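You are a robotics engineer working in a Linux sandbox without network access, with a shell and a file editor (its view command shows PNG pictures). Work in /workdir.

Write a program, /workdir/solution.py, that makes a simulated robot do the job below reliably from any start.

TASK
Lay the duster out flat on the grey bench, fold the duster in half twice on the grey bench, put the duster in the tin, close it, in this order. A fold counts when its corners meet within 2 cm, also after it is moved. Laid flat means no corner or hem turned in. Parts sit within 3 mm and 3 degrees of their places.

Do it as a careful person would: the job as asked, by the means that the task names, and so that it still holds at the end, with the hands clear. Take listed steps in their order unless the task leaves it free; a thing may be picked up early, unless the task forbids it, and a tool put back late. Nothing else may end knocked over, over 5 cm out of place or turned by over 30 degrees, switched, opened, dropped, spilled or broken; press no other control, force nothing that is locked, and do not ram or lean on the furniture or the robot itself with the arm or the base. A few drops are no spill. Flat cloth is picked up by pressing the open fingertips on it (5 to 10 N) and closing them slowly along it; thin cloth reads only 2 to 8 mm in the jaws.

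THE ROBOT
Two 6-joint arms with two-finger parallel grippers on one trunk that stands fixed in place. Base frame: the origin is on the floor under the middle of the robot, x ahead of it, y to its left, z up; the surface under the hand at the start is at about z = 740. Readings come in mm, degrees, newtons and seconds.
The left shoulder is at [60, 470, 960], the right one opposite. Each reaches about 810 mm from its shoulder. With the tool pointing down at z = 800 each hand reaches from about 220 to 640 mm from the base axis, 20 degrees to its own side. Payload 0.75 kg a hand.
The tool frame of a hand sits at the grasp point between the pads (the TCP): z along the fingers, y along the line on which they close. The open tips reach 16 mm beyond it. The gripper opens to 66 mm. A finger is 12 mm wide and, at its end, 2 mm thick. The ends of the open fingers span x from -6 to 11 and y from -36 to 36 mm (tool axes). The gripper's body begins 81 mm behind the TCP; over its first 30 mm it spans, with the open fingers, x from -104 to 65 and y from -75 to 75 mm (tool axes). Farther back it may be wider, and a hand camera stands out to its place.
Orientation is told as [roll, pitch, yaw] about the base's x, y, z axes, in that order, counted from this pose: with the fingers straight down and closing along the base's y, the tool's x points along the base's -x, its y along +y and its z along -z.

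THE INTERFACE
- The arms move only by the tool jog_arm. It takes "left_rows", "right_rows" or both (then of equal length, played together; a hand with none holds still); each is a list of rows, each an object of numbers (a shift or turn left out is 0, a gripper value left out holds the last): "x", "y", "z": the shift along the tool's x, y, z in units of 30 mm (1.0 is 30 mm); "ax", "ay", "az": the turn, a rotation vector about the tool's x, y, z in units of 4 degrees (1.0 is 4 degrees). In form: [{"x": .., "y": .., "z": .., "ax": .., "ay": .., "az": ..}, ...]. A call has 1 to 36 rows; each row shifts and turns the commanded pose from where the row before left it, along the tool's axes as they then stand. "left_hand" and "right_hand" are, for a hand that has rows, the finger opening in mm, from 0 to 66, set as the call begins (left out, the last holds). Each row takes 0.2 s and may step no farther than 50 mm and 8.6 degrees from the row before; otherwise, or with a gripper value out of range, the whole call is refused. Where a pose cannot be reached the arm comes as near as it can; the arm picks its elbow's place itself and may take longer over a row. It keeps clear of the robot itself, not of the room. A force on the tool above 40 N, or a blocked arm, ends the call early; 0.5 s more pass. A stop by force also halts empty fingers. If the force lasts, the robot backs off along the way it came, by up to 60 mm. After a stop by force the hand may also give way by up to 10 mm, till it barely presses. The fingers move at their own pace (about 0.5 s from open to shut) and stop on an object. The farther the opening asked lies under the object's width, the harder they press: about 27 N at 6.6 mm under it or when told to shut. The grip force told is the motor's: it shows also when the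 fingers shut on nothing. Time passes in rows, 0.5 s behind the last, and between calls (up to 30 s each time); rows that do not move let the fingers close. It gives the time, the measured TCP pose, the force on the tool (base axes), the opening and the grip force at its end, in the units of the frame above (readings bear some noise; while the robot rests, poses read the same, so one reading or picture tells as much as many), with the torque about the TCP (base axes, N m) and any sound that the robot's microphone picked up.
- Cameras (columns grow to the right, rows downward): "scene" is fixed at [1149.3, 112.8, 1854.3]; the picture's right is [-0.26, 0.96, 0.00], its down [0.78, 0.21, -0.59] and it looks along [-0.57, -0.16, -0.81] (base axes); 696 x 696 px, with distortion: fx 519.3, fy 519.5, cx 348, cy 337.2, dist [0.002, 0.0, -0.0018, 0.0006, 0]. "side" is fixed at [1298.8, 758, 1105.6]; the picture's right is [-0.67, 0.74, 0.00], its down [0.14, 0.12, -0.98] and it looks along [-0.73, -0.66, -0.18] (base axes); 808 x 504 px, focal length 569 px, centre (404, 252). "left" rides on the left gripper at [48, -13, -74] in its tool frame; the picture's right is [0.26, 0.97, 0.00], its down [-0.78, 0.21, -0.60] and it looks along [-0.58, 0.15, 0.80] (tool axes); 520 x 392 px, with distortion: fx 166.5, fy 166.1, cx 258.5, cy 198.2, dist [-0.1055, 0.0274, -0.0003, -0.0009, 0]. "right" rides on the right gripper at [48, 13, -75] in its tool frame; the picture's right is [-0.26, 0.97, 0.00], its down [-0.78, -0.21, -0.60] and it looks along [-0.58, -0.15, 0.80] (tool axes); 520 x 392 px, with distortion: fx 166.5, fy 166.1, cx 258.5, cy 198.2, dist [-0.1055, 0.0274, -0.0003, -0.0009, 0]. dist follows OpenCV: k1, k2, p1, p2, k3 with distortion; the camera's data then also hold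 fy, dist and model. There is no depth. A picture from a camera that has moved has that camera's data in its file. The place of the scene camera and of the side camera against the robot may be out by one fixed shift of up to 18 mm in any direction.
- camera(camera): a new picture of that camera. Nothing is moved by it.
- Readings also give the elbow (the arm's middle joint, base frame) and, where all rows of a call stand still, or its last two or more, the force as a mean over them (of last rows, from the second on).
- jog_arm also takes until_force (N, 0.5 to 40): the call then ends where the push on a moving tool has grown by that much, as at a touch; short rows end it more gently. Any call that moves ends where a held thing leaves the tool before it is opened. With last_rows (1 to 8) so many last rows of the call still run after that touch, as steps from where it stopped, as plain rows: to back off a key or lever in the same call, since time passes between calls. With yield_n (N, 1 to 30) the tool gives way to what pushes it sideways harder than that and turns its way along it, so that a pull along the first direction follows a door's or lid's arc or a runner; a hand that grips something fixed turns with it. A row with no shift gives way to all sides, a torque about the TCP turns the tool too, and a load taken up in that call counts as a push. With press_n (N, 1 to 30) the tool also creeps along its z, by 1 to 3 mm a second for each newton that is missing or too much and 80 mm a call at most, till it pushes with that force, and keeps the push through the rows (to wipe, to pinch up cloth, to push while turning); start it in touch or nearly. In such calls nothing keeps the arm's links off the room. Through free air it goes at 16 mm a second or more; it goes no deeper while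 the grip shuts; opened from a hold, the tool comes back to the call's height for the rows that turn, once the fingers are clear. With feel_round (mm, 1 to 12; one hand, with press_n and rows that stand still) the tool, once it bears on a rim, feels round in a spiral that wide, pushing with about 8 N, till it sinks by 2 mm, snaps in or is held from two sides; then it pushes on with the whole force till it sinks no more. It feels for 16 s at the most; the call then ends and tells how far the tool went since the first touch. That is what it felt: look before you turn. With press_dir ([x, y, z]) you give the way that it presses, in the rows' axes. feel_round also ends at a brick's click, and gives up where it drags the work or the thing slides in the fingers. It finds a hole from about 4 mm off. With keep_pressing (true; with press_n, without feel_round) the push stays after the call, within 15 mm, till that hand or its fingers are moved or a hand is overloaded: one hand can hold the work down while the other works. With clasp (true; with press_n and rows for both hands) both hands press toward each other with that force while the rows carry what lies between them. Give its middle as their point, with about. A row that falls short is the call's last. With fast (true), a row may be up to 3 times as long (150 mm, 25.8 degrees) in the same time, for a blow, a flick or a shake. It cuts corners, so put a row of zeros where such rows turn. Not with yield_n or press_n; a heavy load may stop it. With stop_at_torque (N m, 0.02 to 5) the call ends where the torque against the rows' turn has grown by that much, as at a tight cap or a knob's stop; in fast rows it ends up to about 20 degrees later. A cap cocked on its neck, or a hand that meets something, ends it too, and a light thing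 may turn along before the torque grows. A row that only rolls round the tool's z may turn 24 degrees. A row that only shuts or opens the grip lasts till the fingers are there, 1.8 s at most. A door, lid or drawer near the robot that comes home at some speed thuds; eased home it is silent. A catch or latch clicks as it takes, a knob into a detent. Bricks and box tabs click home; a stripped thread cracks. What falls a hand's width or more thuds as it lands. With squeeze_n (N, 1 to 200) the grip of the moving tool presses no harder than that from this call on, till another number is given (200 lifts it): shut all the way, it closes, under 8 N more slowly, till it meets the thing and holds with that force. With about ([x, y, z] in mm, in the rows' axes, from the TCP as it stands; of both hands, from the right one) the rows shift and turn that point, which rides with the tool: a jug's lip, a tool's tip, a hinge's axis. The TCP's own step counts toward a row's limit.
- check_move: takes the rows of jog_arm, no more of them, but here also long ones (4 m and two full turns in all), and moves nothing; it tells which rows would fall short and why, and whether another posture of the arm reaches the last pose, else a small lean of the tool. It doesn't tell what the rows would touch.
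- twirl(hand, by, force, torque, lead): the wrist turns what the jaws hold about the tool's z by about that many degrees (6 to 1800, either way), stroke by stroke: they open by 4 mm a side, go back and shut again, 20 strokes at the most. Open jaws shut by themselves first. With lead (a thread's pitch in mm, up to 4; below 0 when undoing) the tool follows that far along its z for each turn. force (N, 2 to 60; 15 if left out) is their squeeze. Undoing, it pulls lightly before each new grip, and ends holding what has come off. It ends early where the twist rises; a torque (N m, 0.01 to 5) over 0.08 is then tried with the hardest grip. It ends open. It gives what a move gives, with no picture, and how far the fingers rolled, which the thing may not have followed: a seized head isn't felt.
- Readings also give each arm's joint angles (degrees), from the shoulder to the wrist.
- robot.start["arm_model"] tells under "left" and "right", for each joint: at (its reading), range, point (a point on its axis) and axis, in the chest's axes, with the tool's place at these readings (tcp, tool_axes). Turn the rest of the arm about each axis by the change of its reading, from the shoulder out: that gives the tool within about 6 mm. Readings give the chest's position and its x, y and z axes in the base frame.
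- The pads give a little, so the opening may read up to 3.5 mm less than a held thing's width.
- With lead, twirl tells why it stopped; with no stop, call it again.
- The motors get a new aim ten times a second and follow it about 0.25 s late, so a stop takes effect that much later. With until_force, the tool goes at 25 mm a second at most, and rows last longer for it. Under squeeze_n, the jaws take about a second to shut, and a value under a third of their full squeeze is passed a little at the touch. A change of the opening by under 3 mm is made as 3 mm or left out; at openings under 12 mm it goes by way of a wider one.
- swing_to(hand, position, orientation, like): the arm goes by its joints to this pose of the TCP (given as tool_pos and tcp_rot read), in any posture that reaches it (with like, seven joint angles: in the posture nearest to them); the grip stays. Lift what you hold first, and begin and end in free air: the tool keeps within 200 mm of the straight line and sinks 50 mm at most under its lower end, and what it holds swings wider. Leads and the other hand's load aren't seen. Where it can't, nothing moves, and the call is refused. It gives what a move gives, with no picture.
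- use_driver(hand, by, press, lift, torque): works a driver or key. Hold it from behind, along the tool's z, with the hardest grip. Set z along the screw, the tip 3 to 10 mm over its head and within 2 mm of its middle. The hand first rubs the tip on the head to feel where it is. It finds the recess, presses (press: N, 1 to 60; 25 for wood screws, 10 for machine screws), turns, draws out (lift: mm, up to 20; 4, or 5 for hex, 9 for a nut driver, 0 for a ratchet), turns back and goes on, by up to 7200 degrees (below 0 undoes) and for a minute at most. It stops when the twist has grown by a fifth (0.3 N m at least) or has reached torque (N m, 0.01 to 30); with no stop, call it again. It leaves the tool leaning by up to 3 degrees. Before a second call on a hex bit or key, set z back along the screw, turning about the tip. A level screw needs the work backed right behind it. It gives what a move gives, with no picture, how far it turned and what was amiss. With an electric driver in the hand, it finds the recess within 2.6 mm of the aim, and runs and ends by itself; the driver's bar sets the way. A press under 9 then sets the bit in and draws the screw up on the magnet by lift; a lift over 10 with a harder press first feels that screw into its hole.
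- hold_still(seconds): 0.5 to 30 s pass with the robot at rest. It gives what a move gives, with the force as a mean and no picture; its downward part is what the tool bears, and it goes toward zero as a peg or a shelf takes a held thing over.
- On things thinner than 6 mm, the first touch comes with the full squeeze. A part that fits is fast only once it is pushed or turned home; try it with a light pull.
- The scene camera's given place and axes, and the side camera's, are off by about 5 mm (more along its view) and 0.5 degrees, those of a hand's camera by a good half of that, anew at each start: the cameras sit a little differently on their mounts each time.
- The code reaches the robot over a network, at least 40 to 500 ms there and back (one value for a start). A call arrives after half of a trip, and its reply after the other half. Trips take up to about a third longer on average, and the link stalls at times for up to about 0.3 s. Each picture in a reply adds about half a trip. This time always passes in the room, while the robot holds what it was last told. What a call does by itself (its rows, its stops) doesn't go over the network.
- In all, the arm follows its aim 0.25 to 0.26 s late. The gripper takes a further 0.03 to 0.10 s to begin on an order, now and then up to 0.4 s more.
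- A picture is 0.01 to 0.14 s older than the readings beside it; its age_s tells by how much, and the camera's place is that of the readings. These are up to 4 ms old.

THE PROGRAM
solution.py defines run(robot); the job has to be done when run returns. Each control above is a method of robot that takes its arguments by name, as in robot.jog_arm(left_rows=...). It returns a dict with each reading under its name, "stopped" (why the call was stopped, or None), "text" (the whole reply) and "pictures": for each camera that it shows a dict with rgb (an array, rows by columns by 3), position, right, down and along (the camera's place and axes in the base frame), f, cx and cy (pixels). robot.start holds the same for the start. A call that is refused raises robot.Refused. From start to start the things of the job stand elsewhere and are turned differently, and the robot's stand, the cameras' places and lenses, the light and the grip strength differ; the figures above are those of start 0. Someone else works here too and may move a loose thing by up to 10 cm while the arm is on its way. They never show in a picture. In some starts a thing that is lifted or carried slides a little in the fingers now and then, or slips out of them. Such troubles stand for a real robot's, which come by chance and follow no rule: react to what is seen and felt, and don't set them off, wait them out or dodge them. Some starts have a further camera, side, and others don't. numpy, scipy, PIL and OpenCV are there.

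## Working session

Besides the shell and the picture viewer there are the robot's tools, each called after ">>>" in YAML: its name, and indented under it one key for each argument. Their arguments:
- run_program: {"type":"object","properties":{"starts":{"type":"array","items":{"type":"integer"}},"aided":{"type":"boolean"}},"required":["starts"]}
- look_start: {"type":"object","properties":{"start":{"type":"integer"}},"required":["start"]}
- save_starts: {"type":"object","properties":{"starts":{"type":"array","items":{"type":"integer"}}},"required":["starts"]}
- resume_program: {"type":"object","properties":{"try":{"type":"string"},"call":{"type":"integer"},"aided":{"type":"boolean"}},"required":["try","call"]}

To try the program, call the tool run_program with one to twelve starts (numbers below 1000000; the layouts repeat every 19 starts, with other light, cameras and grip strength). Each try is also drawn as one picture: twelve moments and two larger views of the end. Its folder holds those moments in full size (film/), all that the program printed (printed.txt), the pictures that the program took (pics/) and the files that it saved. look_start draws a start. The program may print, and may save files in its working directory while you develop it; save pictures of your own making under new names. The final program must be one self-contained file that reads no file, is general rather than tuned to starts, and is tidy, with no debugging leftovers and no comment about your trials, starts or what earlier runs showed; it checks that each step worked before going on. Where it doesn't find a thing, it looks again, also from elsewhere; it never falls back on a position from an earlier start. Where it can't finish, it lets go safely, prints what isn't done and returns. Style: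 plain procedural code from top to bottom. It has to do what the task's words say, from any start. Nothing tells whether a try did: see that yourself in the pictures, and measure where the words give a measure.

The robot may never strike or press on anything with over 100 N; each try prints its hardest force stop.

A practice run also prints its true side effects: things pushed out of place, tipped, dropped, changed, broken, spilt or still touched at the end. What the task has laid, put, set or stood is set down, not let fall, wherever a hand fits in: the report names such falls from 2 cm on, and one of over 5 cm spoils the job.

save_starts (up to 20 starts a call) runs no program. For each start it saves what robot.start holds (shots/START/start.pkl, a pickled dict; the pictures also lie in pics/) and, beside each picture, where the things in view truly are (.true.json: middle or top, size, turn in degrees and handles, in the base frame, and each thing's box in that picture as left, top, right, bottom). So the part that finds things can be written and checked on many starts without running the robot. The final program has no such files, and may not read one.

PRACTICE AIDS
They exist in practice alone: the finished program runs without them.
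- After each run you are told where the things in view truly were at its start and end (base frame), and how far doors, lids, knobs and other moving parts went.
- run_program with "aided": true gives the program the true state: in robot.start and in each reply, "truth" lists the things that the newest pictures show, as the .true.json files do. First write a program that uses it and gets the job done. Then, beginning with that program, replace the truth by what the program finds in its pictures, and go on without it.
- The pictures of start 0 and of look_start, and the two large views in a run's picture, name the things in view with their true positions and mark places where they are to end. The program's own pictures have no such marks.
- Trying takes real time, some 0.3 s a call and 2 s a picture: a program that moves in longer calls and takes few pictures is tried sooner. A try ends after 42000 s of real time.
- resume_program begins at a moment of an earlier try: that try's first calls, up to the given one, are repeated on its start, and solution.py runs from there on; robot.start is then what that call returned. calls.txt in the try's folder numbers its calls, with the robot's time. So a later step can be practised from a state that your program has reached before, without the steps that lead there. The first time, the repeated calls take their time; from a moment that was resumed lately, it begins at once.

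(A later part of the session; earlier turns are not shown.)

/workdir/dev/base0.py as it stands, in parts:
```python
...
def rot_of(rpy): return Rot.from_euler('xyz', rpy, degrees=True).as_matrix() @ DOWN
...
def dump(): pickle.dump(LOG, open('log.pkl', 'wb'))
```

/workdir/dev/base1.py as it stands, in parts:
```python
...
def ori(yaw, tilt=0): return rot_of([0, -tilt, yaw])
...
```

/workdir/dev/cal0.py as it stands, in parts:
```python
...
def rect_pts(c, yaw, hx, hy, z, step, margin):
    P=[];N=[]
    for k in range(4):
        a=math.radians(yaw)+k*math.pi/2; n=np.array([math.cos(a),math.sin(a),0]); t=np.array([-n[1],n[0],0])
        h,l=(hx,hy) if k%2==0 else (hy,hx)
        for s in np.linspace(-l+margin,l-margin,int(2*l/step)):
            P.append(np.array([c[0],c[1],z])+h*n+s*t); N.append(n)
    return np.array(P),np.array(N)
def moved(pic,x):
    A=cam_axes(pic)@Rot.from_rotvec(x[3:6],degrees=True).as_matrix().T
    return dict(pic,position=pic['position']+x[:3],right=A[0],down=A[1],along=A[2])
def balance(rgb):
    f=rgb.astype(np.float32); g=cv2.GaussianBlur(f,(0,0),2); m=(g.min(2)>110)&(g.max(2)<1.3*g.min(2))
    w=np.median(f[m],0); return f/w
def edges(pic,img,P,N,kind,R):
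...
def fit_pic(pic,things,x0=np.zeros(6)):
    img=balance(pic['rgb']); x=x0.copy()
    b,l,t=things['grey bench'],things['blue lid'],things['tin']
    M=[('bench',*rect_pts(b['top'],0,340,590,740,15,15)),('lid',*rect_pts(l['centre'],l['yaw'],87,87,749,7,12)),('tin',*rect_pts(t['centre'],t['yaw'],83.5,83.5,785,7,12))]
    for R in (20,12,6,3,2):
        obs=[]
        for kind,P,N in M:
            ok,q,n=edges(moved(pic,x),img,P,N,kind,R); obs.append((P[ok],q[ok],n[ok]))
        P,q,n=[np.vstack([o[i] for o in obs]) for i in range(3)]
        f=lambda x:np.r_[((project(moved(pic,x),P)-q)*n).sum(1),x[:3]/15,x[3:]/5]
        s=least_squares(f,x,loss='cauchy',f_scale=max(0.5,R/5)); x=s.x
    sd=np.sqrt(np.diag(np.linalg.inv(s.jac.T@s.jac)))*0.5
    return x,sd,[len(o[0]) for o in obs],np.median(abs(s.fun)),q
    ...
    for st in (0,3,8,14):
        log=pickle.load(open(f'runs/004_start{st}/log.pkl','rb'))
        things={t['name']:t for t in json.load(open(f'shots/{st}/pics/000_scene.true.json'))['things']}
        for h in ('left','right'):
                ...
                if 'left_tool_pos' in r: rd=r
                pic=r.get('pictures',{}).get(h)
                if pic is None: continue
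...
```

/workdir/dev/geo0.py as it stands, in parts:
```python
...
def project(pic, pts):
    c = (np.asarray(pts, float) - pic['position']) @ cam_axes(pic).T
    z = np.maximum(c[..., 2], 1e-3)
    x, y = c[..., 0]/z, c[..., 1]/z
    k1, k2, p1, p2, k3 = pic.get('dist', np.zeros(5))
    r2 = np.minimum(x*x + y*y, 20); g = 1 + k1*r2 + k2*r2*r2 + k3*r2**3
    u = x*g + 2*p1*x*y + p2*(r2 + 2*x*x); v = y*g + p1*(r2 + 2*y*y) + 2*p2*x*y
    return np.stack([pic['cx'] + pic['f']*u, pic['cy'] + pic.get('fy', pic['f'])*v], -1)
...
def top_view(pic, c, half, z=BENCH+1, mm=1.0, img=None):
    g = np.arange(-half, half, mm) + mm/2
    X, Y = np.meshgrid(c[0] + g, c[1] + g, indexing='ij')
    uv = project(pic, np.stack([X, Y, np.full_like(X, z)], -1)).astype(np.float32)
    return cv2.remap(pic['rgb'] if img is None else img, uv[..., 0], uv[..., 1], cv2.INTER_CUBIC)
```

```bash
cd /workdir; cat > dev/cal1.py <<'EOF'
exec(open('dev/base0.py').read()); exec(open('dev/geo0.py').read())
from scipy.optimize import least_squares
out=pickle.load(open('dev/cal.pkl','rb'))
J=[0,1,3,4,5,6]
def fk(m,q):
    Rm=np.eye(3); t=np.zeros(3); ax=[];pt=[]
    for j in J:
        a=np.array(m['axis'][j]); a=a/np.linalg.norm(a); p=np.array(m['point'][j])
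        ax.append(Rm@a); pt.append(Rm@p+t)
        Q=Rot.from_rotvec(a*(q[j]-m['at'][j]),degrees=True).as_matrix()
        t=t+Rm@(p-Q@p); Rm=Rm@Q
    return Rm@np.array(m['tcp'])+t, Rm@np.array(m['tool_axes']).T, np.array(ax), np.array(pt)
for (st,h),L in out.items():
    m=pickle.load(open(f'shots/{st}/start.pkl','rb'))['arm_model'][h]
    prev=np.array(m['at'])
    for rd,pic,x,sd in L:
        q=np.array(rd[h+'_joint angles']); p,Rm,ax,pt=fk(m,q)
        cam=pic['position']-np.array([0,0,960])
        Jm=np.vstack([np.cross(ax,cam-pt).T*np.pi/180,ax.T])
        dq=np.linalg.solve(Jm,x)
        com=p+Rm@np.array([-10,0,-120]); tau=np.cross(com-pt,[0,0,-1.]); tau=(tau*ax).sum(1)
        if sd[3]<0.25 and st in (3,8,14) and (h=='left' or st==3): print(st,h[0],q[J].round(),'d',(q-prev)[J].round(),'dq',dq,'tau',tau[3:].round(),'fkerr',np.linalg.norm(p+[0,0,960]-rd[h+'_tool_pos']).round(1))
        prev=q
EOF
python3 dev/cal1.py | sed 's/\. / /g' | tr -s ' '
```

```text
3 l [26 16 90 0 74 27.] d [-24 5 13 0 -20 -24.] dq [-0.9 -1.2 1.5 1 -1.6 -6.3] tau [ 4 10 0.] fkerr 0.3
3 l [ 26 21 96 0 63 -14.] d [ 0 5 7 0 -12 -40.] dq [ 0 -0.5 0.6 0.1 -0.7 -5.2] tau [-3 10 0.] fkerr 0.4
3 l [ 22 19 100 1 61 -68.] d [ -5 -2 4 0 -2 -55.] dq [-0.2 -0.2 0.1 0.2 -0.2 -5.7] tau [-9 3 0.] fkerr 0.9
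3 l [ 20 13 106 1 62 -110.] d [ -2 -6 5 -0 1 -42.] dq [ 0.4 -2 3.2 -0.6 -3.5 -4.6] tau [-9 -4 0.] fkerr 0.4
3 l [ 22 9 116 26 38 -55.] d [ 2 -4 10 25 -24 55.] dq [ 0.7 -0.6 0.8 -1.2 -1.7 -3.6] tau [-22 24 0.] fkerr 0.4
3 l [ 36 15 106 -22 40 50.] d [ 13 6 -9 -47 2 105.] dq [-0.2 -0.7 0.9 0.9 -1.2 -6.1] tau [21 28 0.] fkerr 0.3
3 l [34 24 87 0 69 78.] d [ -2 10 -19 22 28 27.] dq [ 0.4 -2.7 4.1 -0.3 -4 -4.9] tau [ 9 2 -0.] fkerr 0.4
3 l [ 33 24 87 0 69 118.] d [-0 0 -0 0 0 40.] dq [ 1 -1.7 2.9 -1.1 -3.2 -4 ] tau [ 8 -5 -0.] fkerr 0.2
3 l [24 30 85 7 79 22.] d [ -9 6 -2 6 10 -96.] dq [-0.5 -0.8 1.2 0.7 -1.2 -5.9] tau [ -5 -10 0.] fkerr 0.2
3 l [47 20 96 -8 58 51.] d [ 23 -11 12 -15 -21 29.] dq [ 0.1 -0.5 0.7 0.1 -1 -5.3] tau [15 14 -0.] fkerr 0.5
3 l [17 9 92 1 70 -3.] d [-30 -10 -4 9 12 -54.] dq [ 0.1 -0.1 -0 -0.1 -0.3 -5.1] tau [-2 22 0.] fkerr 0.7
3 l [26 16 90 0 74 26.] d [ 9 6 -2 -1 4 29.] dq [-0.8 -1.2 1.6 1 -1.6 -6.3] tau [4 9 0.] fkerr 0.3
3 r [30 16 90 0 74 30.] d [-23 -3 14 0 -12 -22.] dq [-3.7 0.6 -1.9 4.8 3.8 -6.2] tau [4 9 0.] fkerr 0.9
3 r [ 30 20 97 1 62 -10.] d [ -0 4 7 0 -12 -40.] dq [-2 2.1 -4.8 3.3 7.2 -4.6] tau [-2 11 0.] fkerr 0.5
3 r [ 25 18 102 0 60 -65.] d [ -4 -2 5 -0 -2 -55.] dq [-0.3 -0.1 -0.9 1.7 3.2 -2.2] tau [-8 3 0.] fkerr 0.3
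3 r [ 24 12 107 1 61 -107.] d [ -2 -6 5 0 1 -42.] dq [-0.5 -0.9 0.3 1.6 2.2 -2.3] tau [-9 -3 0.] fkerr 0.5
3 r [ 27 8 116 23 37 -50.] d [ 3 -4 10 23 -25 57.] dq [-2.4 1.5 -3.8 3.2 7.6 -4.4] tau [-20 27 0.] fkerr 0.2
3 r [36 24 87 0 69 81.] d [ -2 9 -19 23 27 26.] dq [-0.3 -0.5 -0.4 0.3 2.2 -1.7] tau [ 9 1 -0.] fkerr 0.4
3 r [ 36 24 87 0 69 120.] d [-0 0 -0 0 -0 40.] dq [-0.4 -0.4 -0.8 0.2 2.8 -1.8] tau [ 8 -5 -0.] fkerr 0.6
3 r [27 29 86 7 78 24.] d [-10 5 -1 7 10 -96.] dq [-2.4 1.1 -2.9 3.5 4.8 -4.8] tau [ -5 -10 0.] fkerr 0.4
3 r [50 20 96 -9 59 54.] d [ 23 -9 9 -16 -20 30.] dq [-2.4 3.4 -6 2.8 7.1 -5.1] tau [16 13 -0.] fkerr 0.2
3 r [20 8 94 0 70 0.] d [-30 -12 -2 9 11 -54.] dq [-2 1.9 -2.1 4 3.5 -4.2] tau [-0 22 0.] fkerr 0.5
3 r [29 15 92 0 73 29.] d [ 9 7 -2 -0 4 28.] dq [-3.6 0.4 -1.5 4.7 3.4 -6.4] tau [4 9 0.] fkerr 0.6
8 l [30 12 95 0 73 30.] d [-22 -1 18 0 -19 -21.] dq [-2.6 0.9 -0.2 2.6 -0 -2.8] tau [4 9 0.] fkerr 0.3
8 l [ 30 17 102 0 61 -11.] d [ 0 6 6 -0 -12 -40.] dq [-0.7 2.1 -2.1 1 1.3 -0.5] tau [-2 11 0.] fkerr 0.1
8 l [ 24 15 106 1 59 -66.] d [ -5 -2 5 0 -2 -55.] dq [-0.5 2.1 -1.8 1.5 1.1 -0.4] tau [-8 3 0.] fkerr 0.3
8 l [ 23 9 111 1 60 -108.] d [ -2 -6 5 0 1 -42.] dq [ 0.5 -0.5 2.3 0.6 -2.9 0.8] tau [-9 -3 0.] fkerr 0.3
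8 l [ 27 5 121 24 36 -50.] d [ 4 -4 10 23 -24 57.] dq [ 0.9 2.3 -2.1 -0.9 0 2.4] tau [-19 27 0.] fkerr 0.5
8 l [ 40 12 110 -24 40 56.] d [ 13 7 -10 -48 5 106.] dq [-2.4 1.3 -1.3 3.3 -0.1 -3.6] tau [23 24 0.] fkerr 0.3
8 l [36 21 92 0 67 81.] d [ -3 9 -18 25 26 25.] dq [-0 -0.4 2.4 -0.3 -2.4 0.6] tau [ 9 2 -0.] fkerr 0.3
8 l [ 36 21 92 0 67 121.] d [-0 0 -0 -0 -0 40.] dq [ 0.2 -0.9 3 -0.2 -2.5 0.8] tau [ 8 -5 -0.] fkerr 0.4
8 l [26 26 91 7 76 24.] d [-10 5 -1 7 9 -97.] dq [-1.6 1.1 -0.5 1.9 0.4 -2 ] tau [ -5 -10 0.] fkerr 0.3
8 l [51 18 99 -9 58 54.] d [ 24 -9 8 -16 -18 30.] dq [-2.1 0.9 -0.7 2.3 0.4 -2.6] tau [16 13 -0.] fkerr 0.3
8 l [20 5 98 0 69 1.] d [-30 -13 -1 9 11 -54.] dq [-2.1 2.4 -1.6 2.6 0.4 -2.9] tau [-0 22 0.] fkerr 0.3
8 l [29 12 96 0 72 29.] d [ 9 7 -2 -0 4 28.] dq [-2.5 0.9 -0.1 2.5 -0.2 -2.7] tau [4 9 0.] fkerr 0.4
14 l [27 22 81 0 77 27.] d [-25 4 4 0 -9 -24.] dq [-1.6 -0.6 1.7 1.7 -2.6 -0.9] tau [4 9 0.] fkerr 0.2
14 l [ 27 26 87 0 66 -13.] d [ 0 4 6 0 -11 -40.] dq [-0.2 0.7 -1.1 0.7 -0.1 0.8] tau [-3 10 0.] fkerr 0.5
14 l [ 23 24 92 0 64 -68.] d [ -4 -2 5 0 -2 -54.] dq [ 0.9 0.1 1.7 0.9 -3.5 2 ] tau [-9 3 0.] fkerr 0.1
14 l [ 21 18 98 0 64 -109.] d [ -2 -6 6 0 0 -41.] dq [ 1.3 -1.2 2.9 0.3 -3.9 2.5] tau [-9 -4 0.] fkerr 0.6
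14 l [ 24 14 109 24 40 -52.] d [ 3 -4 11 23 -25 57.] dq [ 1.4 0.2 -0.9 -2.1 -0.9 4.2] tau [-22 26 0.] fkerr 0.9
14 l [ 36 20 98 -20 43 48.] d [ 12 6 -11 -44 3 100.] dq [-1.1 -0.1 0.2 1.8 -1.6 -0.7] tau [21 29 0.] fkerr 0.6
14 l [34 30 77 0 73 78.] d [ -2 10 -21 20 30 30.] dq [-0.5 -1.6 3.2 0.5 -3.4 0.3] tau [ 9 2 -0.] fkerr 0.4
14 l [ 34 30 77 0 73 118.] d [ 0 0 -0 0 0 40.] dq [-0.6 -2 3.8 0.7 -3.5 0.1] tau [ 8 -5 -0.] fkerr 0.6
14 l [25 36 74 7 84 23.] d [ -9 6 -3 6 11 -95.] dq [-0.9 -0.2 1.3 1.1 -2.2 -0.4] tau [ -5 -10 0.] fkerr 0.4
14 l [46 25 88 -8 61 49.] d [ 22 -11 14 -15 -22 26.] dq [-1 -0.2 0.3 1.3 -1.2 -0.6] tau [15 14 -0.] fkerr 0.5
14 l [19 15 84 1 72 -1.] d [-28 -10 -4 9 11 -51.] dq [-1.3 -0.5 2.2 1.9 -3.3 -0.5] tau [-1 22 0.] fkerr 0.5
14 l [27 22 81 0 77 26.] d [ 8 6 -2 -0 5 28.] dq [-1.5 -0.6 1.7 1.7 -2.6 -0.8] tau [4 9 0.] fkerr 0.4
```

```bash
cd /workdir; cat > dev/cal2.py <<'EOF'
__name__='x'
exec(open('dev/cal0.py').read())
J=[0,1,3,4,5,6]
def fk(m,q):
    Rm=np.eye(3); t=np.zeros(3); ax=[];pt=[]
    for j in J:
        a=np.array(m['axis'][j]); a=a/np.linalg.norm(a); p=np.array(m['point'][j])
        ax.append(Rm@a); pt.append(Rm@p+t)
        Q=Rot.from_rotvec(a*(q[j]-m['at'][j]),degrees=True).as_matrix()
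        t=t+Rm@(p-Q@p); Rm=Rm@Q
    return Rm@np.array(m['tcp'])+t, Rm@np.array(m['tool_axes']).T, np.array(ax), np.array(pt)
def models(things,g):
    b,l,t=things['grey bench'],things['blue lid'],things['tin']
    return [('bench',*rect_pts(np.array(b['top'][:2])+g[0:2],g[2],340+g[3],590+g[4],740,15,15)),
            ('lid',*rect_pts(np.array(l['centre'][:2])+g[5:7],l['yaw']+g[7],87+g[8],87+g[8],749+g[9],7,12)),
            ('tin',*rect_pts(np.array(t['centre'][:2])+g[10:12],t['yaw']+g[12],83.5+g[13],83.5+g[13],785,7,12))]
if True:
    D=pickle.load(open('dev/cal.pkl','rb')); allobs={}
    for st in (0,3,8,14):
        log=pickle.load(open(f'runs/004_start{st}/log.pkl','rb'))
        things={t['name']:t for t in json.load(open(f'shots/{st}/pics/000_scene.true.json'))['things']}
        O=[]
        for h in ('left','right'):
            m=pickle.load(open(f'shots/{st}/start.pkl','rb'))['arm_model'][h]
            pics=[r['pictures'][h] for t,r in log if h in r.get('pictures',{})]
            prev=np.array(m['at'])
            for pic,(rd,_,x,sd) in zip(pics,D[st,h]):
                q=np.array(rd[h+'_joint angles']); p,Rm,ax,pt=fk(m,q)
                Jm=np.vstack([np.cross(ax,pic['position']-[0,0,960]-pt).T*np.pi/180,ax.T])
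                com=p+Rm@np.array([-10,0,-120]); tau=(np.cross(com-pt,[0,0,-1.])*ax).sum(1)
                O.append(dict(h=h,pic=pic,img=balance(pic['rgb']),x=x,J=Jm,R=Rm,tau=tau,dq=(q-prev)[J],q=q[J],tcp=np.array(rd[h+'_tool_pos']))); prev=q
        g=np.zeros(14); B=np.zeros((2,12)); E=np.zeros((len(O),6))
        def xs(B,E):
            out=[]
            for o,e in zip(O,E):
                b=B[int(o['h']=='right')]
                out.append(o['J']@(b[:6]+e)+np.r_[o['R']@b[6:9],o['R']@b[9:]])
            return out
        X=[o['x'] for o in O]
        for it,R in enumerate((8,5,3,2)):
            M=models(things,g)
            for o,x in zip(O,X): o['e']=[edges(moved(o['pic'],x),o['img'],P,N,k,R) for k,P,N in M]
            def f(v):
                g,B,E=v[:14],v[14:38].reshape(2,12),v[38:].reshape(-1,6); M=models(things,g); res=[]
                for o,x in zip(O,xs(B,E)):
                    P=np.vstack([m[1][e[0]] for m,e in zip(M,o['e'])]); q=np.vstack([e[1][e[0]] for e in o['e']]); n=np.vstack([e[2][e[0]] for e in o['e']])
                    r=((project(moved(o['pic'],x),P)-q)*n).sum(1); c=max(0.4,R/5)
                    res.append(np.sign(r)*c*np.sqrt(np.log1p((r/c)**2)))
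                return np.concatenate(res+[g/[.3,.3,.05,.5,.5,.3,.3,.3,1,3,.3,.3,.3,1],(B/[1,1,1,2,2,3,3,3,3,.3,.3,.3]).ravel(),(E/[.1,.1,.1,.6,.6,.4]).ravel()])
            from scipy.sparse import lil_matrix
            v0=np.r_[g,B.ravel(),E.ravel()]; n0=len(f(v0)); Sp=lil_matrix((n0,len(v0))); k=0
            for i,o in enumerate(O):
                c=sum(e[0].sum() for e in o['e']); Sp[k:k+c,:38]=1; Sp[k:k+c,38+6*i:44+6*i]=1; k+=c
            for i in range(len(v0)): Sp[k+i,i]=1
            s=least_squares(f,v0,jac_sparsity=Sp,max_nfev=8,x_scale='jac'); v=s.x
            g,B,E=v[:14],v[14:38].reshape(2,12),v[38:].reshape(-1,6); X=xs(B,E)
        print(st,'g',g,'res',np.median(abs(s.fun)).round(2)); print(B)
        allobs[st]=[(o['h'],o['q'],o['dq'],o['tau'],e) for o,e in zip(O,E)]
        if st in (3,8):
          for o,e in zip(O,E): print(o['h'][0],o['q'][3:].round(),'d',o['dq'].round(),'tau',o['tau'][3:].round(),'e',e)
    pickle.dump(allobs,open('dev/cal2.pkl','wb'))
EOF
time python3 dev/cal2.py | sed 's/\. / /g' | tr -s ' '
```

```text
Traceback (most recent call last):
  File "/workdir/dev/cal2.py", line 55, in <module>
    s=least_squares(f,v0,jac_sparsity=Sp,max_nfev=8,x_scale='jac'); v=s.x
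  File "/workdir/dev/cal2.py", line 46, in f
    P=np.vstack([m[1][e[0]] for m,e in zip(M,o['e'])]); q=np.vstack([e[1][e[0]] for e in o['e']]); n=np.vstack([e[2][e[0]] for e in o['e']])
                 ~~~~^^^^^^
IndexError: boolean index did not match indexed array along axis 0; size of axis is 88 but size of corresponding boolean axis is 92

real	0m3.851s
user	0m3.811s
sys	0m0.151s
```

```bash
cd /workdir; python3 - <<'EOF'
s=open('dev/cal2.py').read()
a=s.index("        g=np.zeros(14); B="); 
s=s[:a]+'''        n=38+6*len(O); v=np.zeros(n)
        sig=np.r_[[.3,.3,.05,.5,.5,.3,.3,.3,1,3,.3,.3,.3,1],[1,1,1,2,2,3,3,3,3,.3,.3,.3]*2,[.1,.1,.1,.8,.8,.4]*len(O)]
        for i,o in enumerate(O):
            A=np.zeros((6,n)); k=14+12*(o['h']=='right'); A[:,k:k+6]=o['J']; A[:3,k+6:k+9]=o['R']; A[3:,k+9:k+12]=o['R']; A[:,38+6*i:44+6*i]=o['J']; o['A']=A
        for it,R in enumerate((5,10,8,6,5,4,3,3,2,2,2)):
            M=models(things,v[:14]); dM=[[(b[1]-a[1])/.01 for a,b in zip(M,models(things,v[:14]+.01*e))] for e in np.eye(14)]
            H=np.diag(1/sig**2); rhs=-v/sig**2; allr=[]
            for o in O:
                x=o['A']@v; pic=moved(o['pic'],x)
                for j,(k,P,N) in enumerate(M):
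                    ok,q,nn=edges(moved(o['pic'],o['x']) if it==0 else pic,o['img'],P,N,k,R)
                    if ok.sum()<4: continue
                    P,q,nn=P[ok],q[ok],nn[ok]; u=project(pic,P); r=((u-q)*nn).sum(1)
                    G=np.stack([((project(pic,P+.1*e)-u)*nn).sum(1)/.1 for e in np.eye(3)],1)
                    Jr=np.c_[-G,-np.cross(P-pic['position'],G)*np.pi/180]@o['A']
                    Jr[:,:14]+=np.stack([(d[j][ok]*G).sum(1) for d in dM],1)
                    w=1/(1+(r/(max(.4,R/5) if it else 20))**2)/1.0
                    H+=Jr.T@(Jr*w[:,None]); rhs-=Jr.T@(w*r); allr.append(r)
            v+=np.linalg.solve(H,rhs)
        g,B,E=v[:14],v[14:38].reshape(2,12),v[38:].reshape(-1,6)
        print(st,'g',g,'res',np.median(abs(np.concatenate(allr))).round(2)); print(B)
        allobs[st]=[(o['h'],o['q'],o['dq'],o['tau'],e) for o,e in zip(O,E)]
        if st in (3,):
          for o,e in zip(O,E): print(o['h'][0],o['q'][3:].round(),'d',o['dq'].round(),'tau',o['tau'][3:].round(),'e',e)
    pickle.dump(allobs,open('dev/cal2.pkl','wb'))
    for j in (0,1,2,3,4,5): print('joint',j); print(np.array([[o[4][j] for o in allobs[st][k:k+12]] for st in allobs for k in (0,12)])) if j>2 else print(np.std([o[4][j] for st in allobs for o in allobs[st]]))
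'''
open('dev/cal2.py','w').write(s)
EOF
time python3 dev/cal2.py | sed 's/\. / /g' | tr -s ' '
```

```text
0 g [-0.1 -0.5 0 0.4 1.9 0.2 -0.1 -0.1 -1.4 -2.7 -0.2 0.5 0.4 -3.4] res 0.12
[[ 0.7 -0.9 1.5 -0.5 -2 -0 2.2 -0.8 -2.1 0.1 -0.1 0 ]
 [ 1.3 1.2 -1.4 -3.3 1 -0.1 -4.1 -2.2 2.5 -0 -0.2 0 ]]
3 g [-0.3 -0.2 -0 1.8 0.7 0.2 -0.3 -0.3 0.2 -5.4 -0.1 0.4 0.1 -3.5] res 0.14
[[ 0.3 -0.4 1.3 -0.1 -1.9 -5.2 2.4 0.5 1.2 0 -0.3 0 ]
 [-1.6 1.9 -2.7 2.4 4.2 -3.7 -2.7 1 0.7 -0.2 -0.1 -0.1]]
l [ 0 74 27.] d [-24 5 13 0 -20 -24.] tau [ 4 10 0.] e [-0 -0 -0 0.1 0.1 -0.1]
l [ 0 63 -14.] d [ 0 5 7 0 -12 -40.] tau [-3 10 0.] e [ 0 0 0 -0 -0 0.1]
l [ 1 61 -68.] d [ -5 -2 4 0 -2 -55.] tau [-9 3 0.] e [-0.1 -0 0 0 -0 -0.1]
l [ 1 62 -110.] d [ -2 -6 5 -0 1 -42.] tau [-9 -4 0.] e [ 0.1 -0 -0 -0.1 -0 0 ]
l [ 26 38 -55.] d [ 2 -4 10 25 -24 55.] tau [-22 24 0.] e [ 0.1 0 0 0.2 -0.2 -0.2]
l [-22 40 50.] d [ 13 6 -9 -47 2 105.] tau [21 28 0.] e [-0 -0 0 -0.1 0 0.3]
l [ 0 69 78.] d [ -2 10 -19 22 28 27.] tau [ 9 2 -0.] e [ 0.1 0 0 -0.1 -0.1 -0 ]
l [ 0 69 118.] d [-0 0 -0 0 0 40.] tau [ 8 -5 -0.] e [ 0 0 -0 -0.1 -0.1 0 ]
l [ 7 79 22.] d [ -9 6 -2 6 10 -96.] tau [ -5 -10 0.] e [ 0 0.1 -0 0 -0.1 -0 ]
l [-8 58 51.] d [ 23 -11 12 -15 -21 29.] tau [15 14 -0.] e [-0.1 -0.1 -0 0.1 -0.1 -0 ]
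l [ 1 70 -3.] d [-30 -10 -4 9 12 -54.] tau [-2 22 0.] e [-0 -0 -0 -0 0.2 -0 ]
l [ 0 74 26.] d [ 9 6 -2 -1 4 29.] tau [4 9 0.] e [-0 -0 -0 0.1 0 -0.1]
r [ 0 74 30.] d [-23 -3 14 0 -12 -22.] tau [4 9 0.] e [-0 0 0 0.1 -0.1 -0 ]
r [ 1 62 -10.] d [ -0 4 7 0 -12 -40.] tau [-2 11 0.] e [ 0.1 -0.1 -0.1 0 0.3 0 ]
r [ 0 60 -65.] d [ -4 -2 5 -0 -2 -55.] tau [-8 3 0.] e [ 0 -0 -0.1 0.2 0.1 0 ]
r [ 1 61 -107.] d [ -2 -6 5 0 1 -42.] tau [-9 -3 0.] e [ 0 0 0 0.1 -0.2 -0 ]
r [ 23 37 -50.] d [ 3 -4 10 23 -25 57.] tau [-20 27 0.] e [-0 0.1 0.1 0.3 0.4 -0.1]
r [-23 42 54.] d [ 12 7 -10 -46 5 104.] tau [23 25 0.] e [ 0 0.1 0.1 0.2 -0.2 -0.1]
r [ 0 69 81.] d [ -2 9 -19 23 27 26.] tau [ 9 1 -0.] e [-0 -0.1 -0.1 -0.2 0.2 0.1]
r [ 0 69 120.] d [-0 0 -0 0 -0 40.] tau [ 8 -5 -0.] e [ 0 -0.1 -0.1 -0.3 0 0.1]
r [ 7 78 24.] d [-10 5 -1 7 10 -96.] tau [ -5 -10 0.] e [ 0 -0.2 -0.2 0 0.2 0.1]
r [-9 59 54.] d [ 23 -9 9 -16 -20 30.] tau [16 13 -0.] e [-0.1 0 0 -0.8 0.5 0.1]
r [ 0 70 0.] d [-30 -12 -2 9 11 -54.] tau [-0 22 0.] e [-0 0.3 0.2 0.7 -0.4 -0.2]
r [ 0 73 29.] d [ 9 7 -2 -0 4 28.] tau [4 9 0.] e [-0 0.1 0.1 0.1 -0.2 -0 ]Traceback (most recent call last):
  File "/workdir/dev/cal2.py", line 37, in <module>
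    M=models(things,v[:14]); dM=[[(b[1]-a[1])/.01 for a,b in zip(M,models(things,v[:14]+.01*e))] for e in np.eye(14)]
                                   ~~~~^~~~~
ValueError: operands could not be broadcast together with shapes (100,3) (96,3) 

real	0m8.404s
user	0m13.307s
sys	0m0.220s
```

```bash
cd /workdir; sed -i 's/int(2\*l\/step)/int(2*round(l,-1)\/step)/' dev/cal0.py; sed -i 's/83.5+g\[13\],83.5+g\[13\]/80.5+g[13],80.5+g[13]/; s/749+g\[9\]/746+g[9]/; s/if st in (3,):/if 0:/' dev/cal2.py; python3 - <<'EOF'
s=open('dev/cal2.py').read()
s=s.replace("        if 0:","        FULL[st]=(things,v,[(o['h'],moved(o['pic'],o['A']@v)) for o in O])\n        if 0:").replace("allobs={}","allobs={}; FULL={}")
s+="    pickle.dump(FULL,open('dev/cal2full.pkl','wb'))\n"
open('dev/cal2.py','w').write(s)
EOF
python3 dev/cal2.py | sed 's/\. / /g' | tr -s ' '; cat > dev/t1.py <<'EOF'
exec(open('dev/base0.py').read()); exec(open('dev/geo0.py').read())
from PIL import Image
F=pickle.load(open('dev/cal2full.pkl','rb')); rows=[]
for st,(things,v,pics) in F.items():
    c=things['tin']['centre']; s=pickle.load(open(f'shots/{st}/start.pkl','rb'))
    L=[top_view(pics[12+k][1],c,135,785,0.8) for k in (0,1,8,9)]+[top_view(s['pictures']['scene'],c,135,785,0.8)]
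    rows.append(np.hstack(L))
Image.fromarray(np.vstack(rows)).save('pics/m.png')
EOF
python3 dev/t1.py
```

```text
0 g [-0.1 -0.4 0 0.3 1.8 0.2 -0.1 -0.1 -1.3 0 -0.3 0.5 0.4 -0.5] res 0.12
[[ 0.7 -0.9 1.5 -0.5 -2 -0 2.2 -0.8 -2.1 0.1 -0.1 0 ]
 [ 1.3 1.2 -1.4 -3.3 1 -0.1 -4.2 -2.3 2.5 -0 -0.2 0 ]]
3 g [-0.3 -0.1 -0 1.5 0.6 0.2 -0.3 -0.3 0.3 -3 -0.2 0.3 0.1 -0.7] res 0.13
[[ 0.3 -0.4 1.4 -0.2 -2 -5.1 2.6 0.4 1.2 0 -0.4 0 ]
 [-1.6 2 -2.7 2.4 4.2 -3.7 -2.7 1.1 0.8 -0.2 -0.1 -0.1]]
8 g [-0.6 -0 -0 2.2 0.6 0.1 -0.3 0.1 0.5 -3.9 0.3 0.3 0.5 -0.1] res 0.13
[[-0.6 1.1 -0.5 1.1 0.4 -0.5 -1.3 1.4 6.9 -0.1 -0.3 -0 ]
 [-0.4 0 0.3 1.3 0.6 -1.9 -1.1 -0.4 3.3 -0.2 0.1 -0 ]]
14 g [-0.1 -0.4 0 0.5 1.4 0.3 -0.2 0.1 -1 0 -0.1 0.5 0.3 -1.1] res 0.13
[[ 0.1 -0.3 1 0.4 -1.7 1.2 -3.7 0.9 5.6 -0.1 -0.3 -0 ]
 [ 0.8 -0.6 1.1 -2.2 -2 -1.2 -1.4 -0.3 2.7 0 0.1 -0 ]]
joint 0
0.04054891192078501
joint 1
0.06602817438523598
joint 2
0.052705448199001324
joint 3
[[ 0 0 0 -0 0 0.1 -0.1 -0.1 -0.1 -0 -0 0 ]
 [ 0.2 0.1 0.1 0 0.1 -0.4 -0.3 -0.5 0.1 -0.7 0.4 0.3]
 [ 0.1 -0 0 -0.2 0.2 -0.2 -0 -0.1 0 0.1 -0 0.1]
 [ 0.1 0 0.2 0.1 0.3 0.2 -0.2 -0.3 0 -0.8 0.7 0.1]
 [ 0 -0 0.1 0.1 0.4 -0.2 -0 0 -0.1 -0.3 0.1 0 ]
 [ 0.2 0 -0.1 -0.2 0.2 -0.1 -0 -0.2 0.2 -0.3 0.4 0.1]
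 [ 0.1 -0 0.1 0.2 0.2 -0.2 -0 -0.1 -0 -0.3 0.1 0.1]
 [ 0.1 -0.2 -0.1 -0 -0 -0.1 0.1 -0.1 0 -0.2 0.1 0.1]]
joint 4
[[-0 0 0.1 -0.1 0 0.1 -0.1 -0.1 -0.1 -0.1 0 -0 ]
 [-0.1 0.2 0.2 0 -0.2 0.1 -0.1 -0.1 0.1 0 0 -0 ]
 [ 0.1 -0 -0 -0 -0.2 0 -0.1 -0.1 -0.1 -0.1 0.2 0.1]
 [-0.1 0.3 0.1 -0.2 0.4 -0.2 0.2 0 0.2 0.5 -0.4 -0.2]
 [ 0.1 -0 -0.1 -0.2 -0.2 0 0.1 0.1 0.1 0 0 0.1]
 [ 0.1 0.2 -0.1 -0.3 -0.1 -0 -0 -0.1 0.2 0.2 0 0 ]
 [ 0.1 -0 -0.3 -0.3 -0.2 0.2 0.1 0 0 0 0.1 0.1]
 [ 0 0 -0.1 -0.3 -0.2 -0 0.1 -0.1 0.1 0 0.1 0 ]]
joint 5
[[ 0.1 0 -0.1 0.3 -0.2 0.1 -0.1 -0.1 0 -0.1 0 0.1]
 [-0.1 -0.1 0.1 0.2 -0 0.2 0.1 0.1 -0.1 -0.1 -0.2 -0.1]
 [-0.1 0.1 -0.1 0 -0.2 0.3 -0 0 -0 0 0 -0.1]
 [-0 0.1 0.1 -0 -0.1 -0.1 0.1 0.1 0 0.1 -0.2 -0 ]
 [-0 -0.1 -0 0 -0.1 0.3 -0 -0 0 0.1 -0.1 -0 ]
 [-0 -0 0.2 0.1 -0.2 0.1 0 0.1 0 -0.3 -0.1 -0 ]
 [-0 0.1 -0.1 0.1 -0.3 0.2 0 0 -0 0.1 -0.1 0 ]
 [-0 0.2 0.2 0.2 -0.3 0.1 0 -0 -0.1 -0.1 -0.1 -0 ]]
```

View /workdir/pics/m.png

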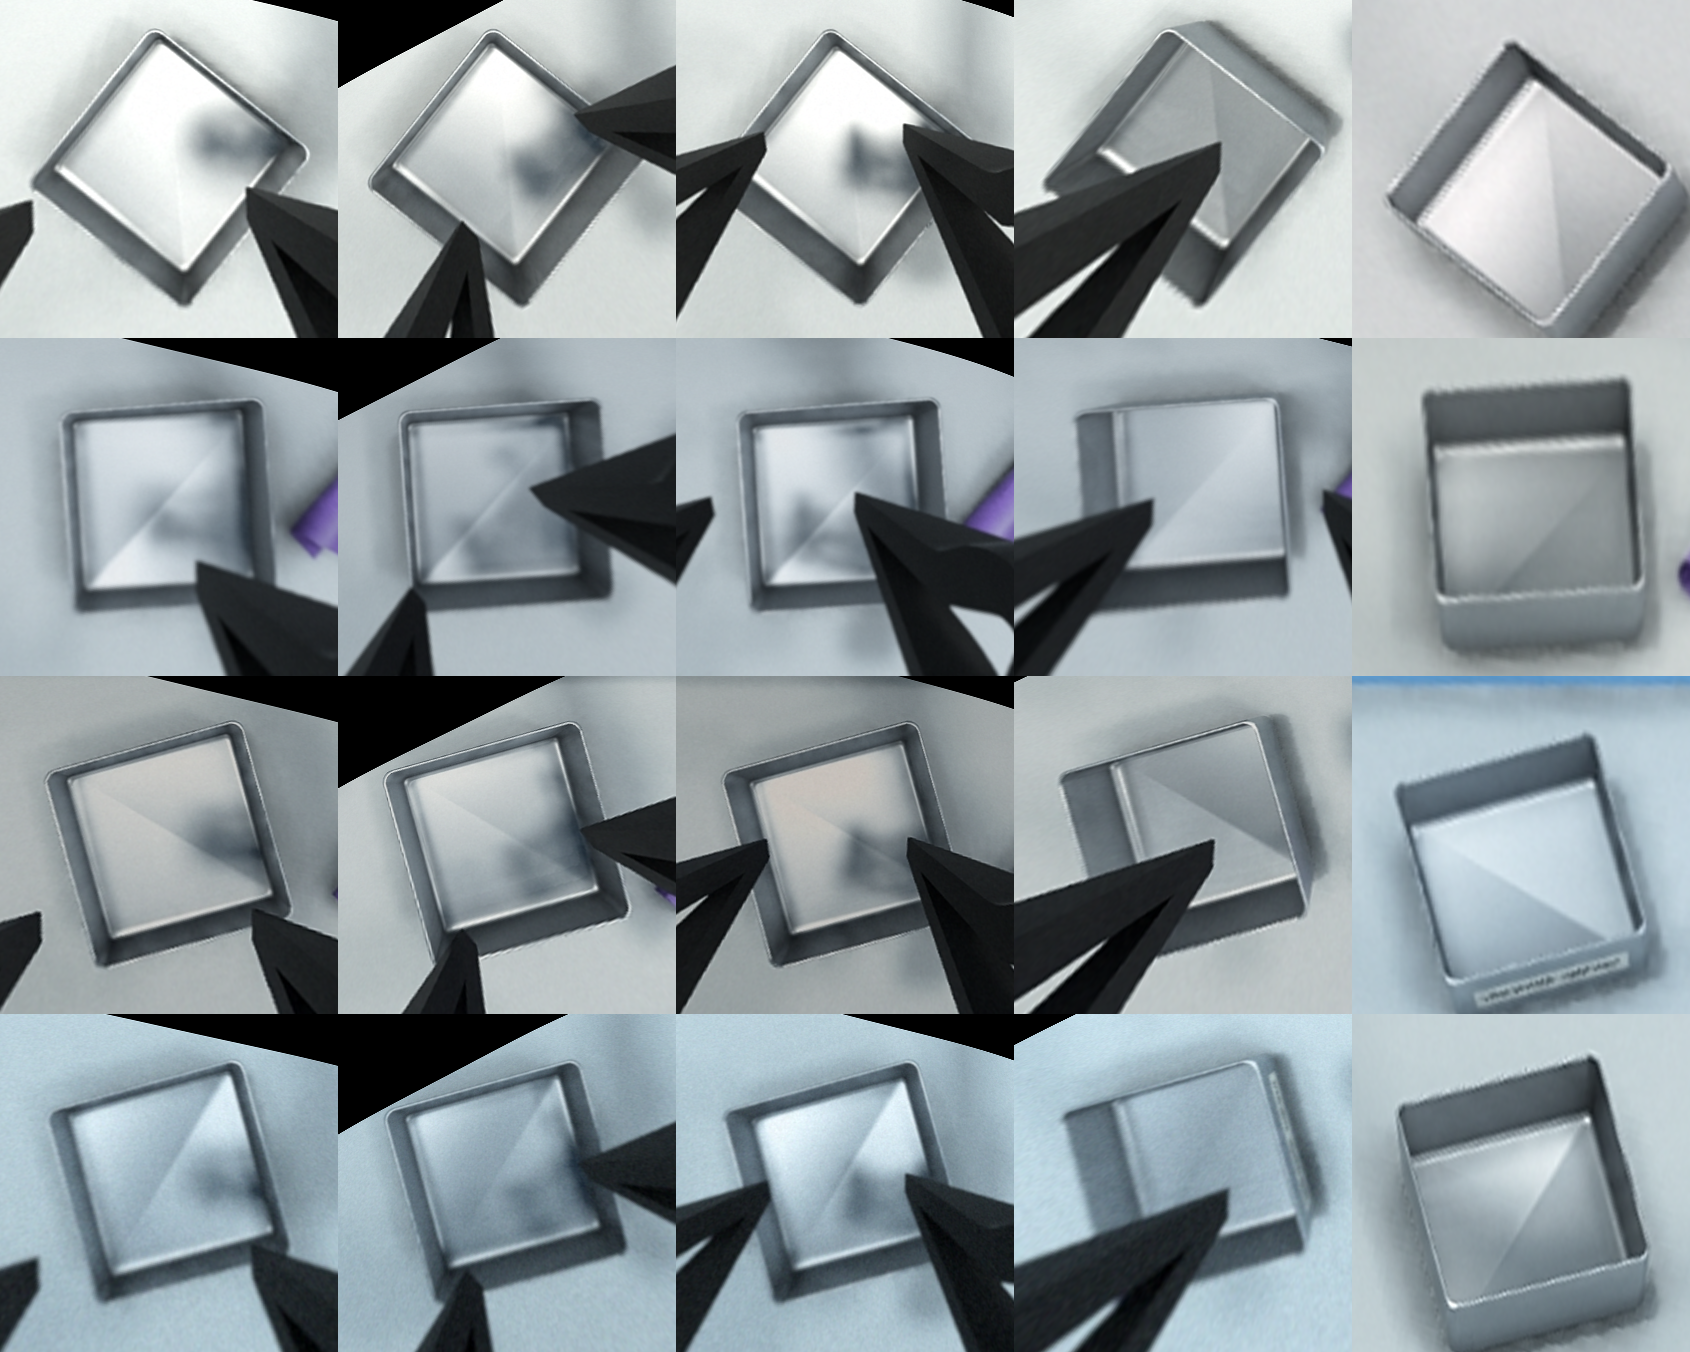

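```bash
cd /workdir; cat > dev/t1.py <<'EOF'
exec(open('dev/base0.py').read()); exec(open('dev/geo0.py').read())
from PIL import Image
import json
rows=[]
log=pickle.load(open('runs/002_start0/log.pkl','rb'))
L=[]
for st,h,run in ((0,'left','004'),(3,'left','004'),(0,'right','004')):
    log=pickle.load(open(f'runs/{run}_start{st}/log.pkl','rb')); k=0
    for t,r in log:
        if 'left_tool_pos' in r: rd=r
        if h in r.get('pictures',{}):
            k+=1
            if k==9: break
    pic=r['pictures'][h]; im=cv2.resize(pic['rgb'][135:225,180:340],None,fx=4,fy=4,interpolation=cv2.INTER_CUBIC)
    im=(255*(im/255)**0.6).astype(np.uint8)
    p=np.array(rd[h+'_tool_pos']); Rm=rot_of(rd[h+'_tcp_rot'])
    for x in (-6,0,6,11):
        for y in (-33,33):
            u=(project(pic,p+Rm@[x,y,16])-[180,135]+0.5)*4; cv2.circle(im,tuple(int(a) for a in u),2,(255,0,0),-1)
    L.append(im)
rows.append(np.hstack(L)); L=[]
for st in (0,5,10):
    s=pickle.load(open(f'shots/{st}/start.pkl','rb')); b=[t for t in json.load(open(f'shots/{st}/pics/000_side.true.json'))['things'] if t['name']=='blue lid'][0]['box']
    cx,cy=(b[0]+b[2])//2,(b[1]+b[3])//2
    L.append(cv2.resize(s['pictures']['side']['rgb'][cy-45:cy+45,cx-80:cx+80],None,fx=4,fy=4,interpolation=cv2.INTER_CUBIC))
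rows.append(np.hstack(L))
Image.fromarray(np.vstack(rows)).save('pics/m.png')
EOF
python3 dev/t1.py
```

```text
(no output)
```

View /workdir/pics/m.png

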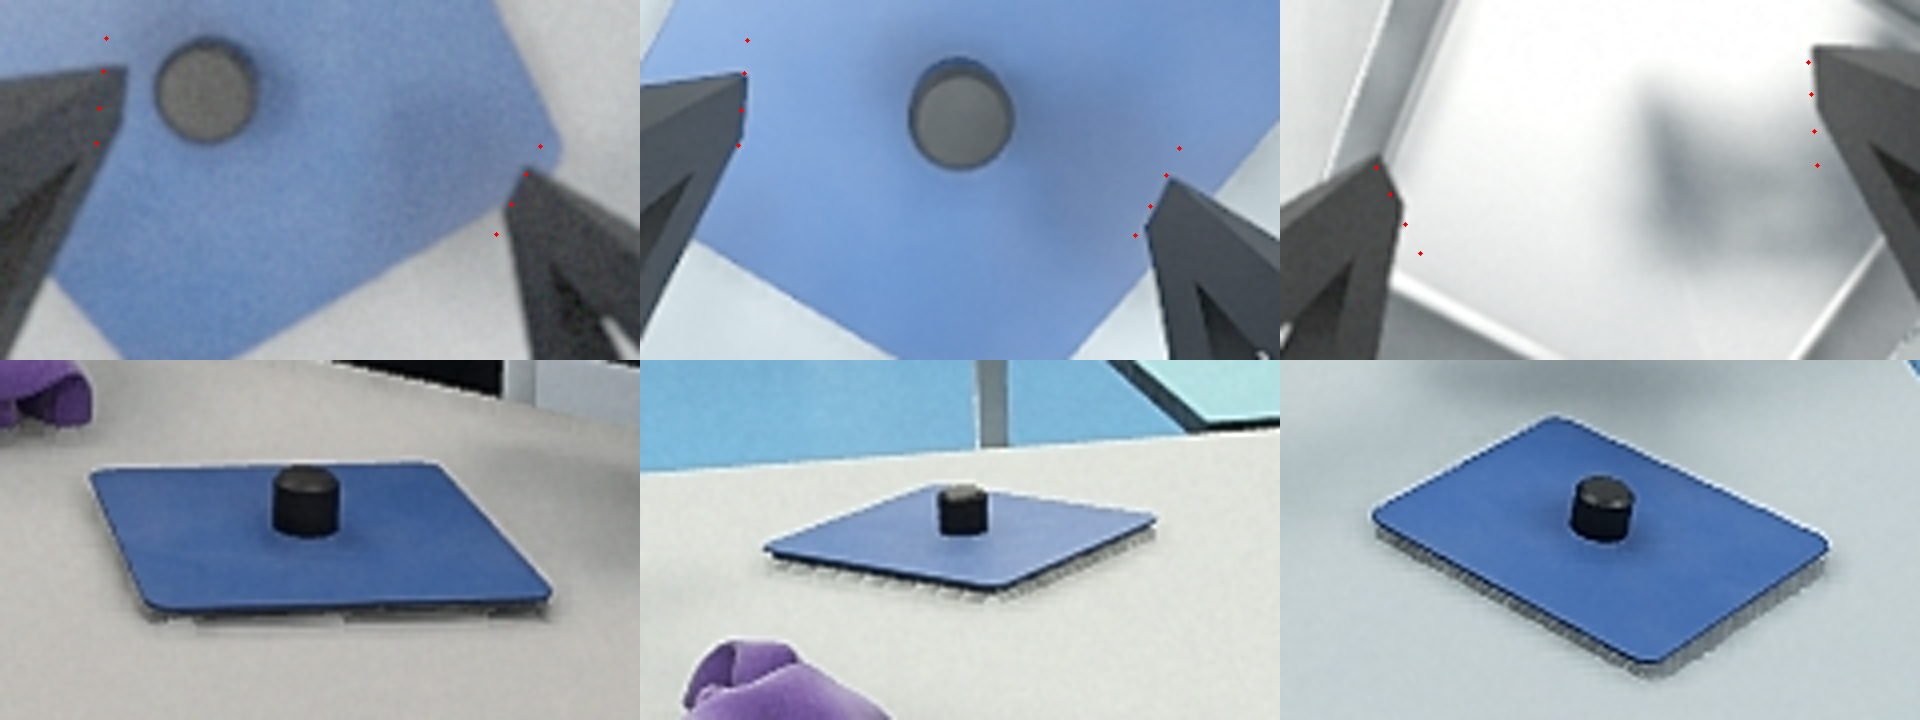

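```bash
cd /workdir; cat > dev/t2.py <<'EOF'
exec(open('dev/base0.py').read()); exec(open('dev/geo0.py').read()); exec(open('dev/base1.py').read())
import json
s=open('dev/cal2.py').read(); exec(s[s.index('J=[0'):s.index('def models')])
def ik(m,p,Rm,q):
    q=q.copy()
    for i in range(20):
        a,A,ax,pt=fk(m,q); e=np.r_[p-[0,0,960]-a,Rot.from_matrix(Rm@A.T).as_rotvec(degrees=True)]
        q[J]+=np.linalg.solve(np.vstack([np.cross(ax,a-pt).T*np.pi/180,ax.T]),e)
    return q
plan = [((0,0,950),0,0), ((0,0,880),-40,0), ((0,40,880),-90,0), ((-20,60,900),-130,0), ((-20,-20,900),-60,25), ((20,-40,900),0,25),
                ((0,-60,900),45,0), ((0,-60,900),85,0), ((0,0,870),0,-15), ((-60,-120,900),0,10), ((30,60,1000),-20,10), ((0,0,950),0,0)]
np.set_printoptions(precision=2)
for st,h in ((0,'left'),(8,'right'),(14,'left')):
    things={t['name']:t for t in json.load(open(f'shots/{st}/pics/000_scene.true.json'))['things']}
    lid,tin=things['blue lid']['centre'],things['tin']['centre']
    log=[r for t,r in pickle.load(open(f'runs/004_start{st}/log.pkl','rb')) if 'left_tool_pos' in r]
    m=pickle.load(open(f'shots/{st}/start.pkl','rb'))['arm_model'][h]; prev=np.array(m['at'])
    for (d,yaw,tilt),r in zip(plan,log):
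        p=[min(lid[0],470)+d[0], max(lid[1],260)+d[1], d[2]] if h=='left' else [min(tin[0],470)+d[0], min(tin[1],-260)-d[1], d[2]]
        q=np.array(r[h+'_joint angles']); qm=ik(m,np.array(r[h+'_tool_pos']),rot_of(r[h+'_tcp_rot']),q)
        qc=ik(m,np.array(p),ori(yaw if h=='left' else -yaw,tilt),q)
        print(st,h[0],'move',(qc-prev)[J].round(),'err',(qm-qc)[J], 'q-qm',abs(q-qm).max().round(1)); prev=qc
EOF
python3 dev/t2.py | sed 's/\. / /g' | tr -s ' '
```

```text
0 l move [-33 -3 29 0 -27 -32.] err [ 0.02 -0.18 -0.55 0.58 0.31 0.07] q-qm 0.1
0 l move [ 0 5 7 -0 -12 -40.] err [-0.06 -0.39 -0.24 0.72 -0.06 -0.08] q-qm 0.1
0 l move [ -5 -3 5 -0 -2 -55.] err [ 0.33 1.01 -0.37 0.73 0.07 -0.02] q-qm 0.1
0 l move [ -1 -6 5 -0 1 -41.] err [ 0.14 1.11 -0.38 0.86 -0.16 -0.56] q-qm 0.0
0 l move [ 4 -4 10 23 -25 58.] err [-0.19 0.7 -0.28 0.68 0.13 -0.81] q-qm 0.1
0 l move [ 12 8 -11 -45 5 102.] err [-0.4 -0.49 0.84 1.19 -0.48 -0.97] q-qm 0.1
0 l move [ -3 10 -19 22 28 28.] err [ 0.32 -0.47 0.73 0.33 -0.3 -0.3 ] q-qm 0.1
0 l move [-0 -0 0 -0 -0 40.] err [ 0.14 -0.15 0.25 0.53 -0.04 -0.43] q-qm 0.1
0 l move [ -9 5 -2 6 10 -96.] err [ 0.33 -0.21 0.62 0.78 -0.19 -0.15] q-qm 0.1
0 l move [ 23 -11 11 -15 -20 29.] err [-0.06 0.89 -0.37 0.4 -0.03 -0.49] q-qm 0.1
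0 l move [-29 -11 -3 9 11 -53.] err [-0.35 1.03 0.73 0.88 -0.06 -0.54] q-qm 0.0
0 l move [ 9 8 -2 -0 4 29.] err [-0.23 -0.54 0.89 0.37 -0.32 -0.62] q-qm 0.1
8 r move [-29 -12 40 -0 -29 -29.] err [-0.1 0.07 0.34 0.57 -0.5 -0.31] q-qm 0.1
8 r move [ 0 6 7 -0 -13 -40.] err [-0.18 -0.29 -0.08 0.68 -0.05 -0.06] q-qm 0.1
8 r move [ -6 -3 4 -0 -1 -56.] err [ 0.12 0.78 -0.44 0.81 0.12 -0.25] q-qm 0.1
8 r move [ -2 -7 4 -0 3 -42.] err [ 0.24 0.56 -0.12 0.83 -0.34 -0.01] q-qm 0.1
8 r move [ 5 -4 9 24 -25 57.] err [-0.22 0.36 0.04 0.67 -0.1 -0.76] q-qm 0.1
8 r move [ 14 9 -11 -51 6 111.] err [-0.15 -0.49 0.54 0.58 0.07 -0.39] q-qm 0.1
8 r move [ -4 8 -16 27 23 22.] err [ 0.32 -0.36 0.34 0.32 0.15 -0.63] q-qm 0.2
8 r move [ 0 -0 0 -0 -0 40.] err [ 0.16 -0.36 0.36 0.6 -0.11 -1.02] q-qm 0.1
8 r move [ -11 5 0 7 8 -100.] err [ 0.29 -0.27 0.49 0.6 -0.15 0.05] q-qm 0.1
8 r move [ 28 -8 5 -17 -15 36.] err [ 0.03 0.53 0.18 0.31 0.15 -0.15] q-qm 0.1
8 r move [-35 -15 -1 10 12 -60.] err [-0.41 0.58 1 0.82 -0.49 -0.53] q-qm 0.1
8 r move [11 9 -1 0 2 31.] err [-0.39 -0.45 0.62 0.31 0.12 -0.5 ] q-qm 0.1
14 l move [-25 4 4 -0 -9 -25.] err [-0.05 -0.38 0.62 0.51 0.07 0.24] q-qm 0.1
14 l move [ 0 4 7 -0 -11 -40.] err [-0.02 -0.23 -0.53 0.55 0.36 -0.14] q-qm 0.1
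14 l move [ -5 -3 5 -0 -2 -55.] err [ 0.34 0.88 -0.19 0.59 0.07 -0.02] q-qm 0.0
14 l move [ -1 -6 5 -0 1 -41.] err [ 0.28 0.8 -0.05 0.59 -0.15 0.02] q-qm 0.1
14 l move [ 3 -4 11 23 -25 58.] err [-0.27 0.69 -0.08 0.92 0.1 -1.01] q-qm 0.2
14 l move [ 12 7 -11 -44 4 100.] err [-0.32 -0.51 0.78 0.73 -0.29 -0.48] q-qm 0.1
14 l move [ -3 10 -21 21 29 30.] err [ 0.33 -0.21 0.18 -0.04 0.23 -0.26] q-qm 0.1
14 l move [ 0 -0 0 -0 -0 40.] err [ 0.31 -0.25 0.24 0.33 0.18 -0.28] q-qm 0.1
14 l move [ -9 6 -3 6 11 -95.] err [ 0.3 -0.14 0.14 0.58 0.19 0.13] q-qm 0.0
14 l move [ 22 -12 14 -14 -22 27.] err [ 0.17 0.93 -0.09 0.37 -0.04 -0.41] q-qm 0.1
14 l move [-28 -10 -5 8 11 -51.] err [-0.17 0.86 0.65 0.58 -0.2 -0.06] q-qm 0.1
14 l move [ 8 8 -2 -0 5 28.] err [-0.26 -0.48 0.7 0.37 -0.17 -0.64] q-qm 0.1
```

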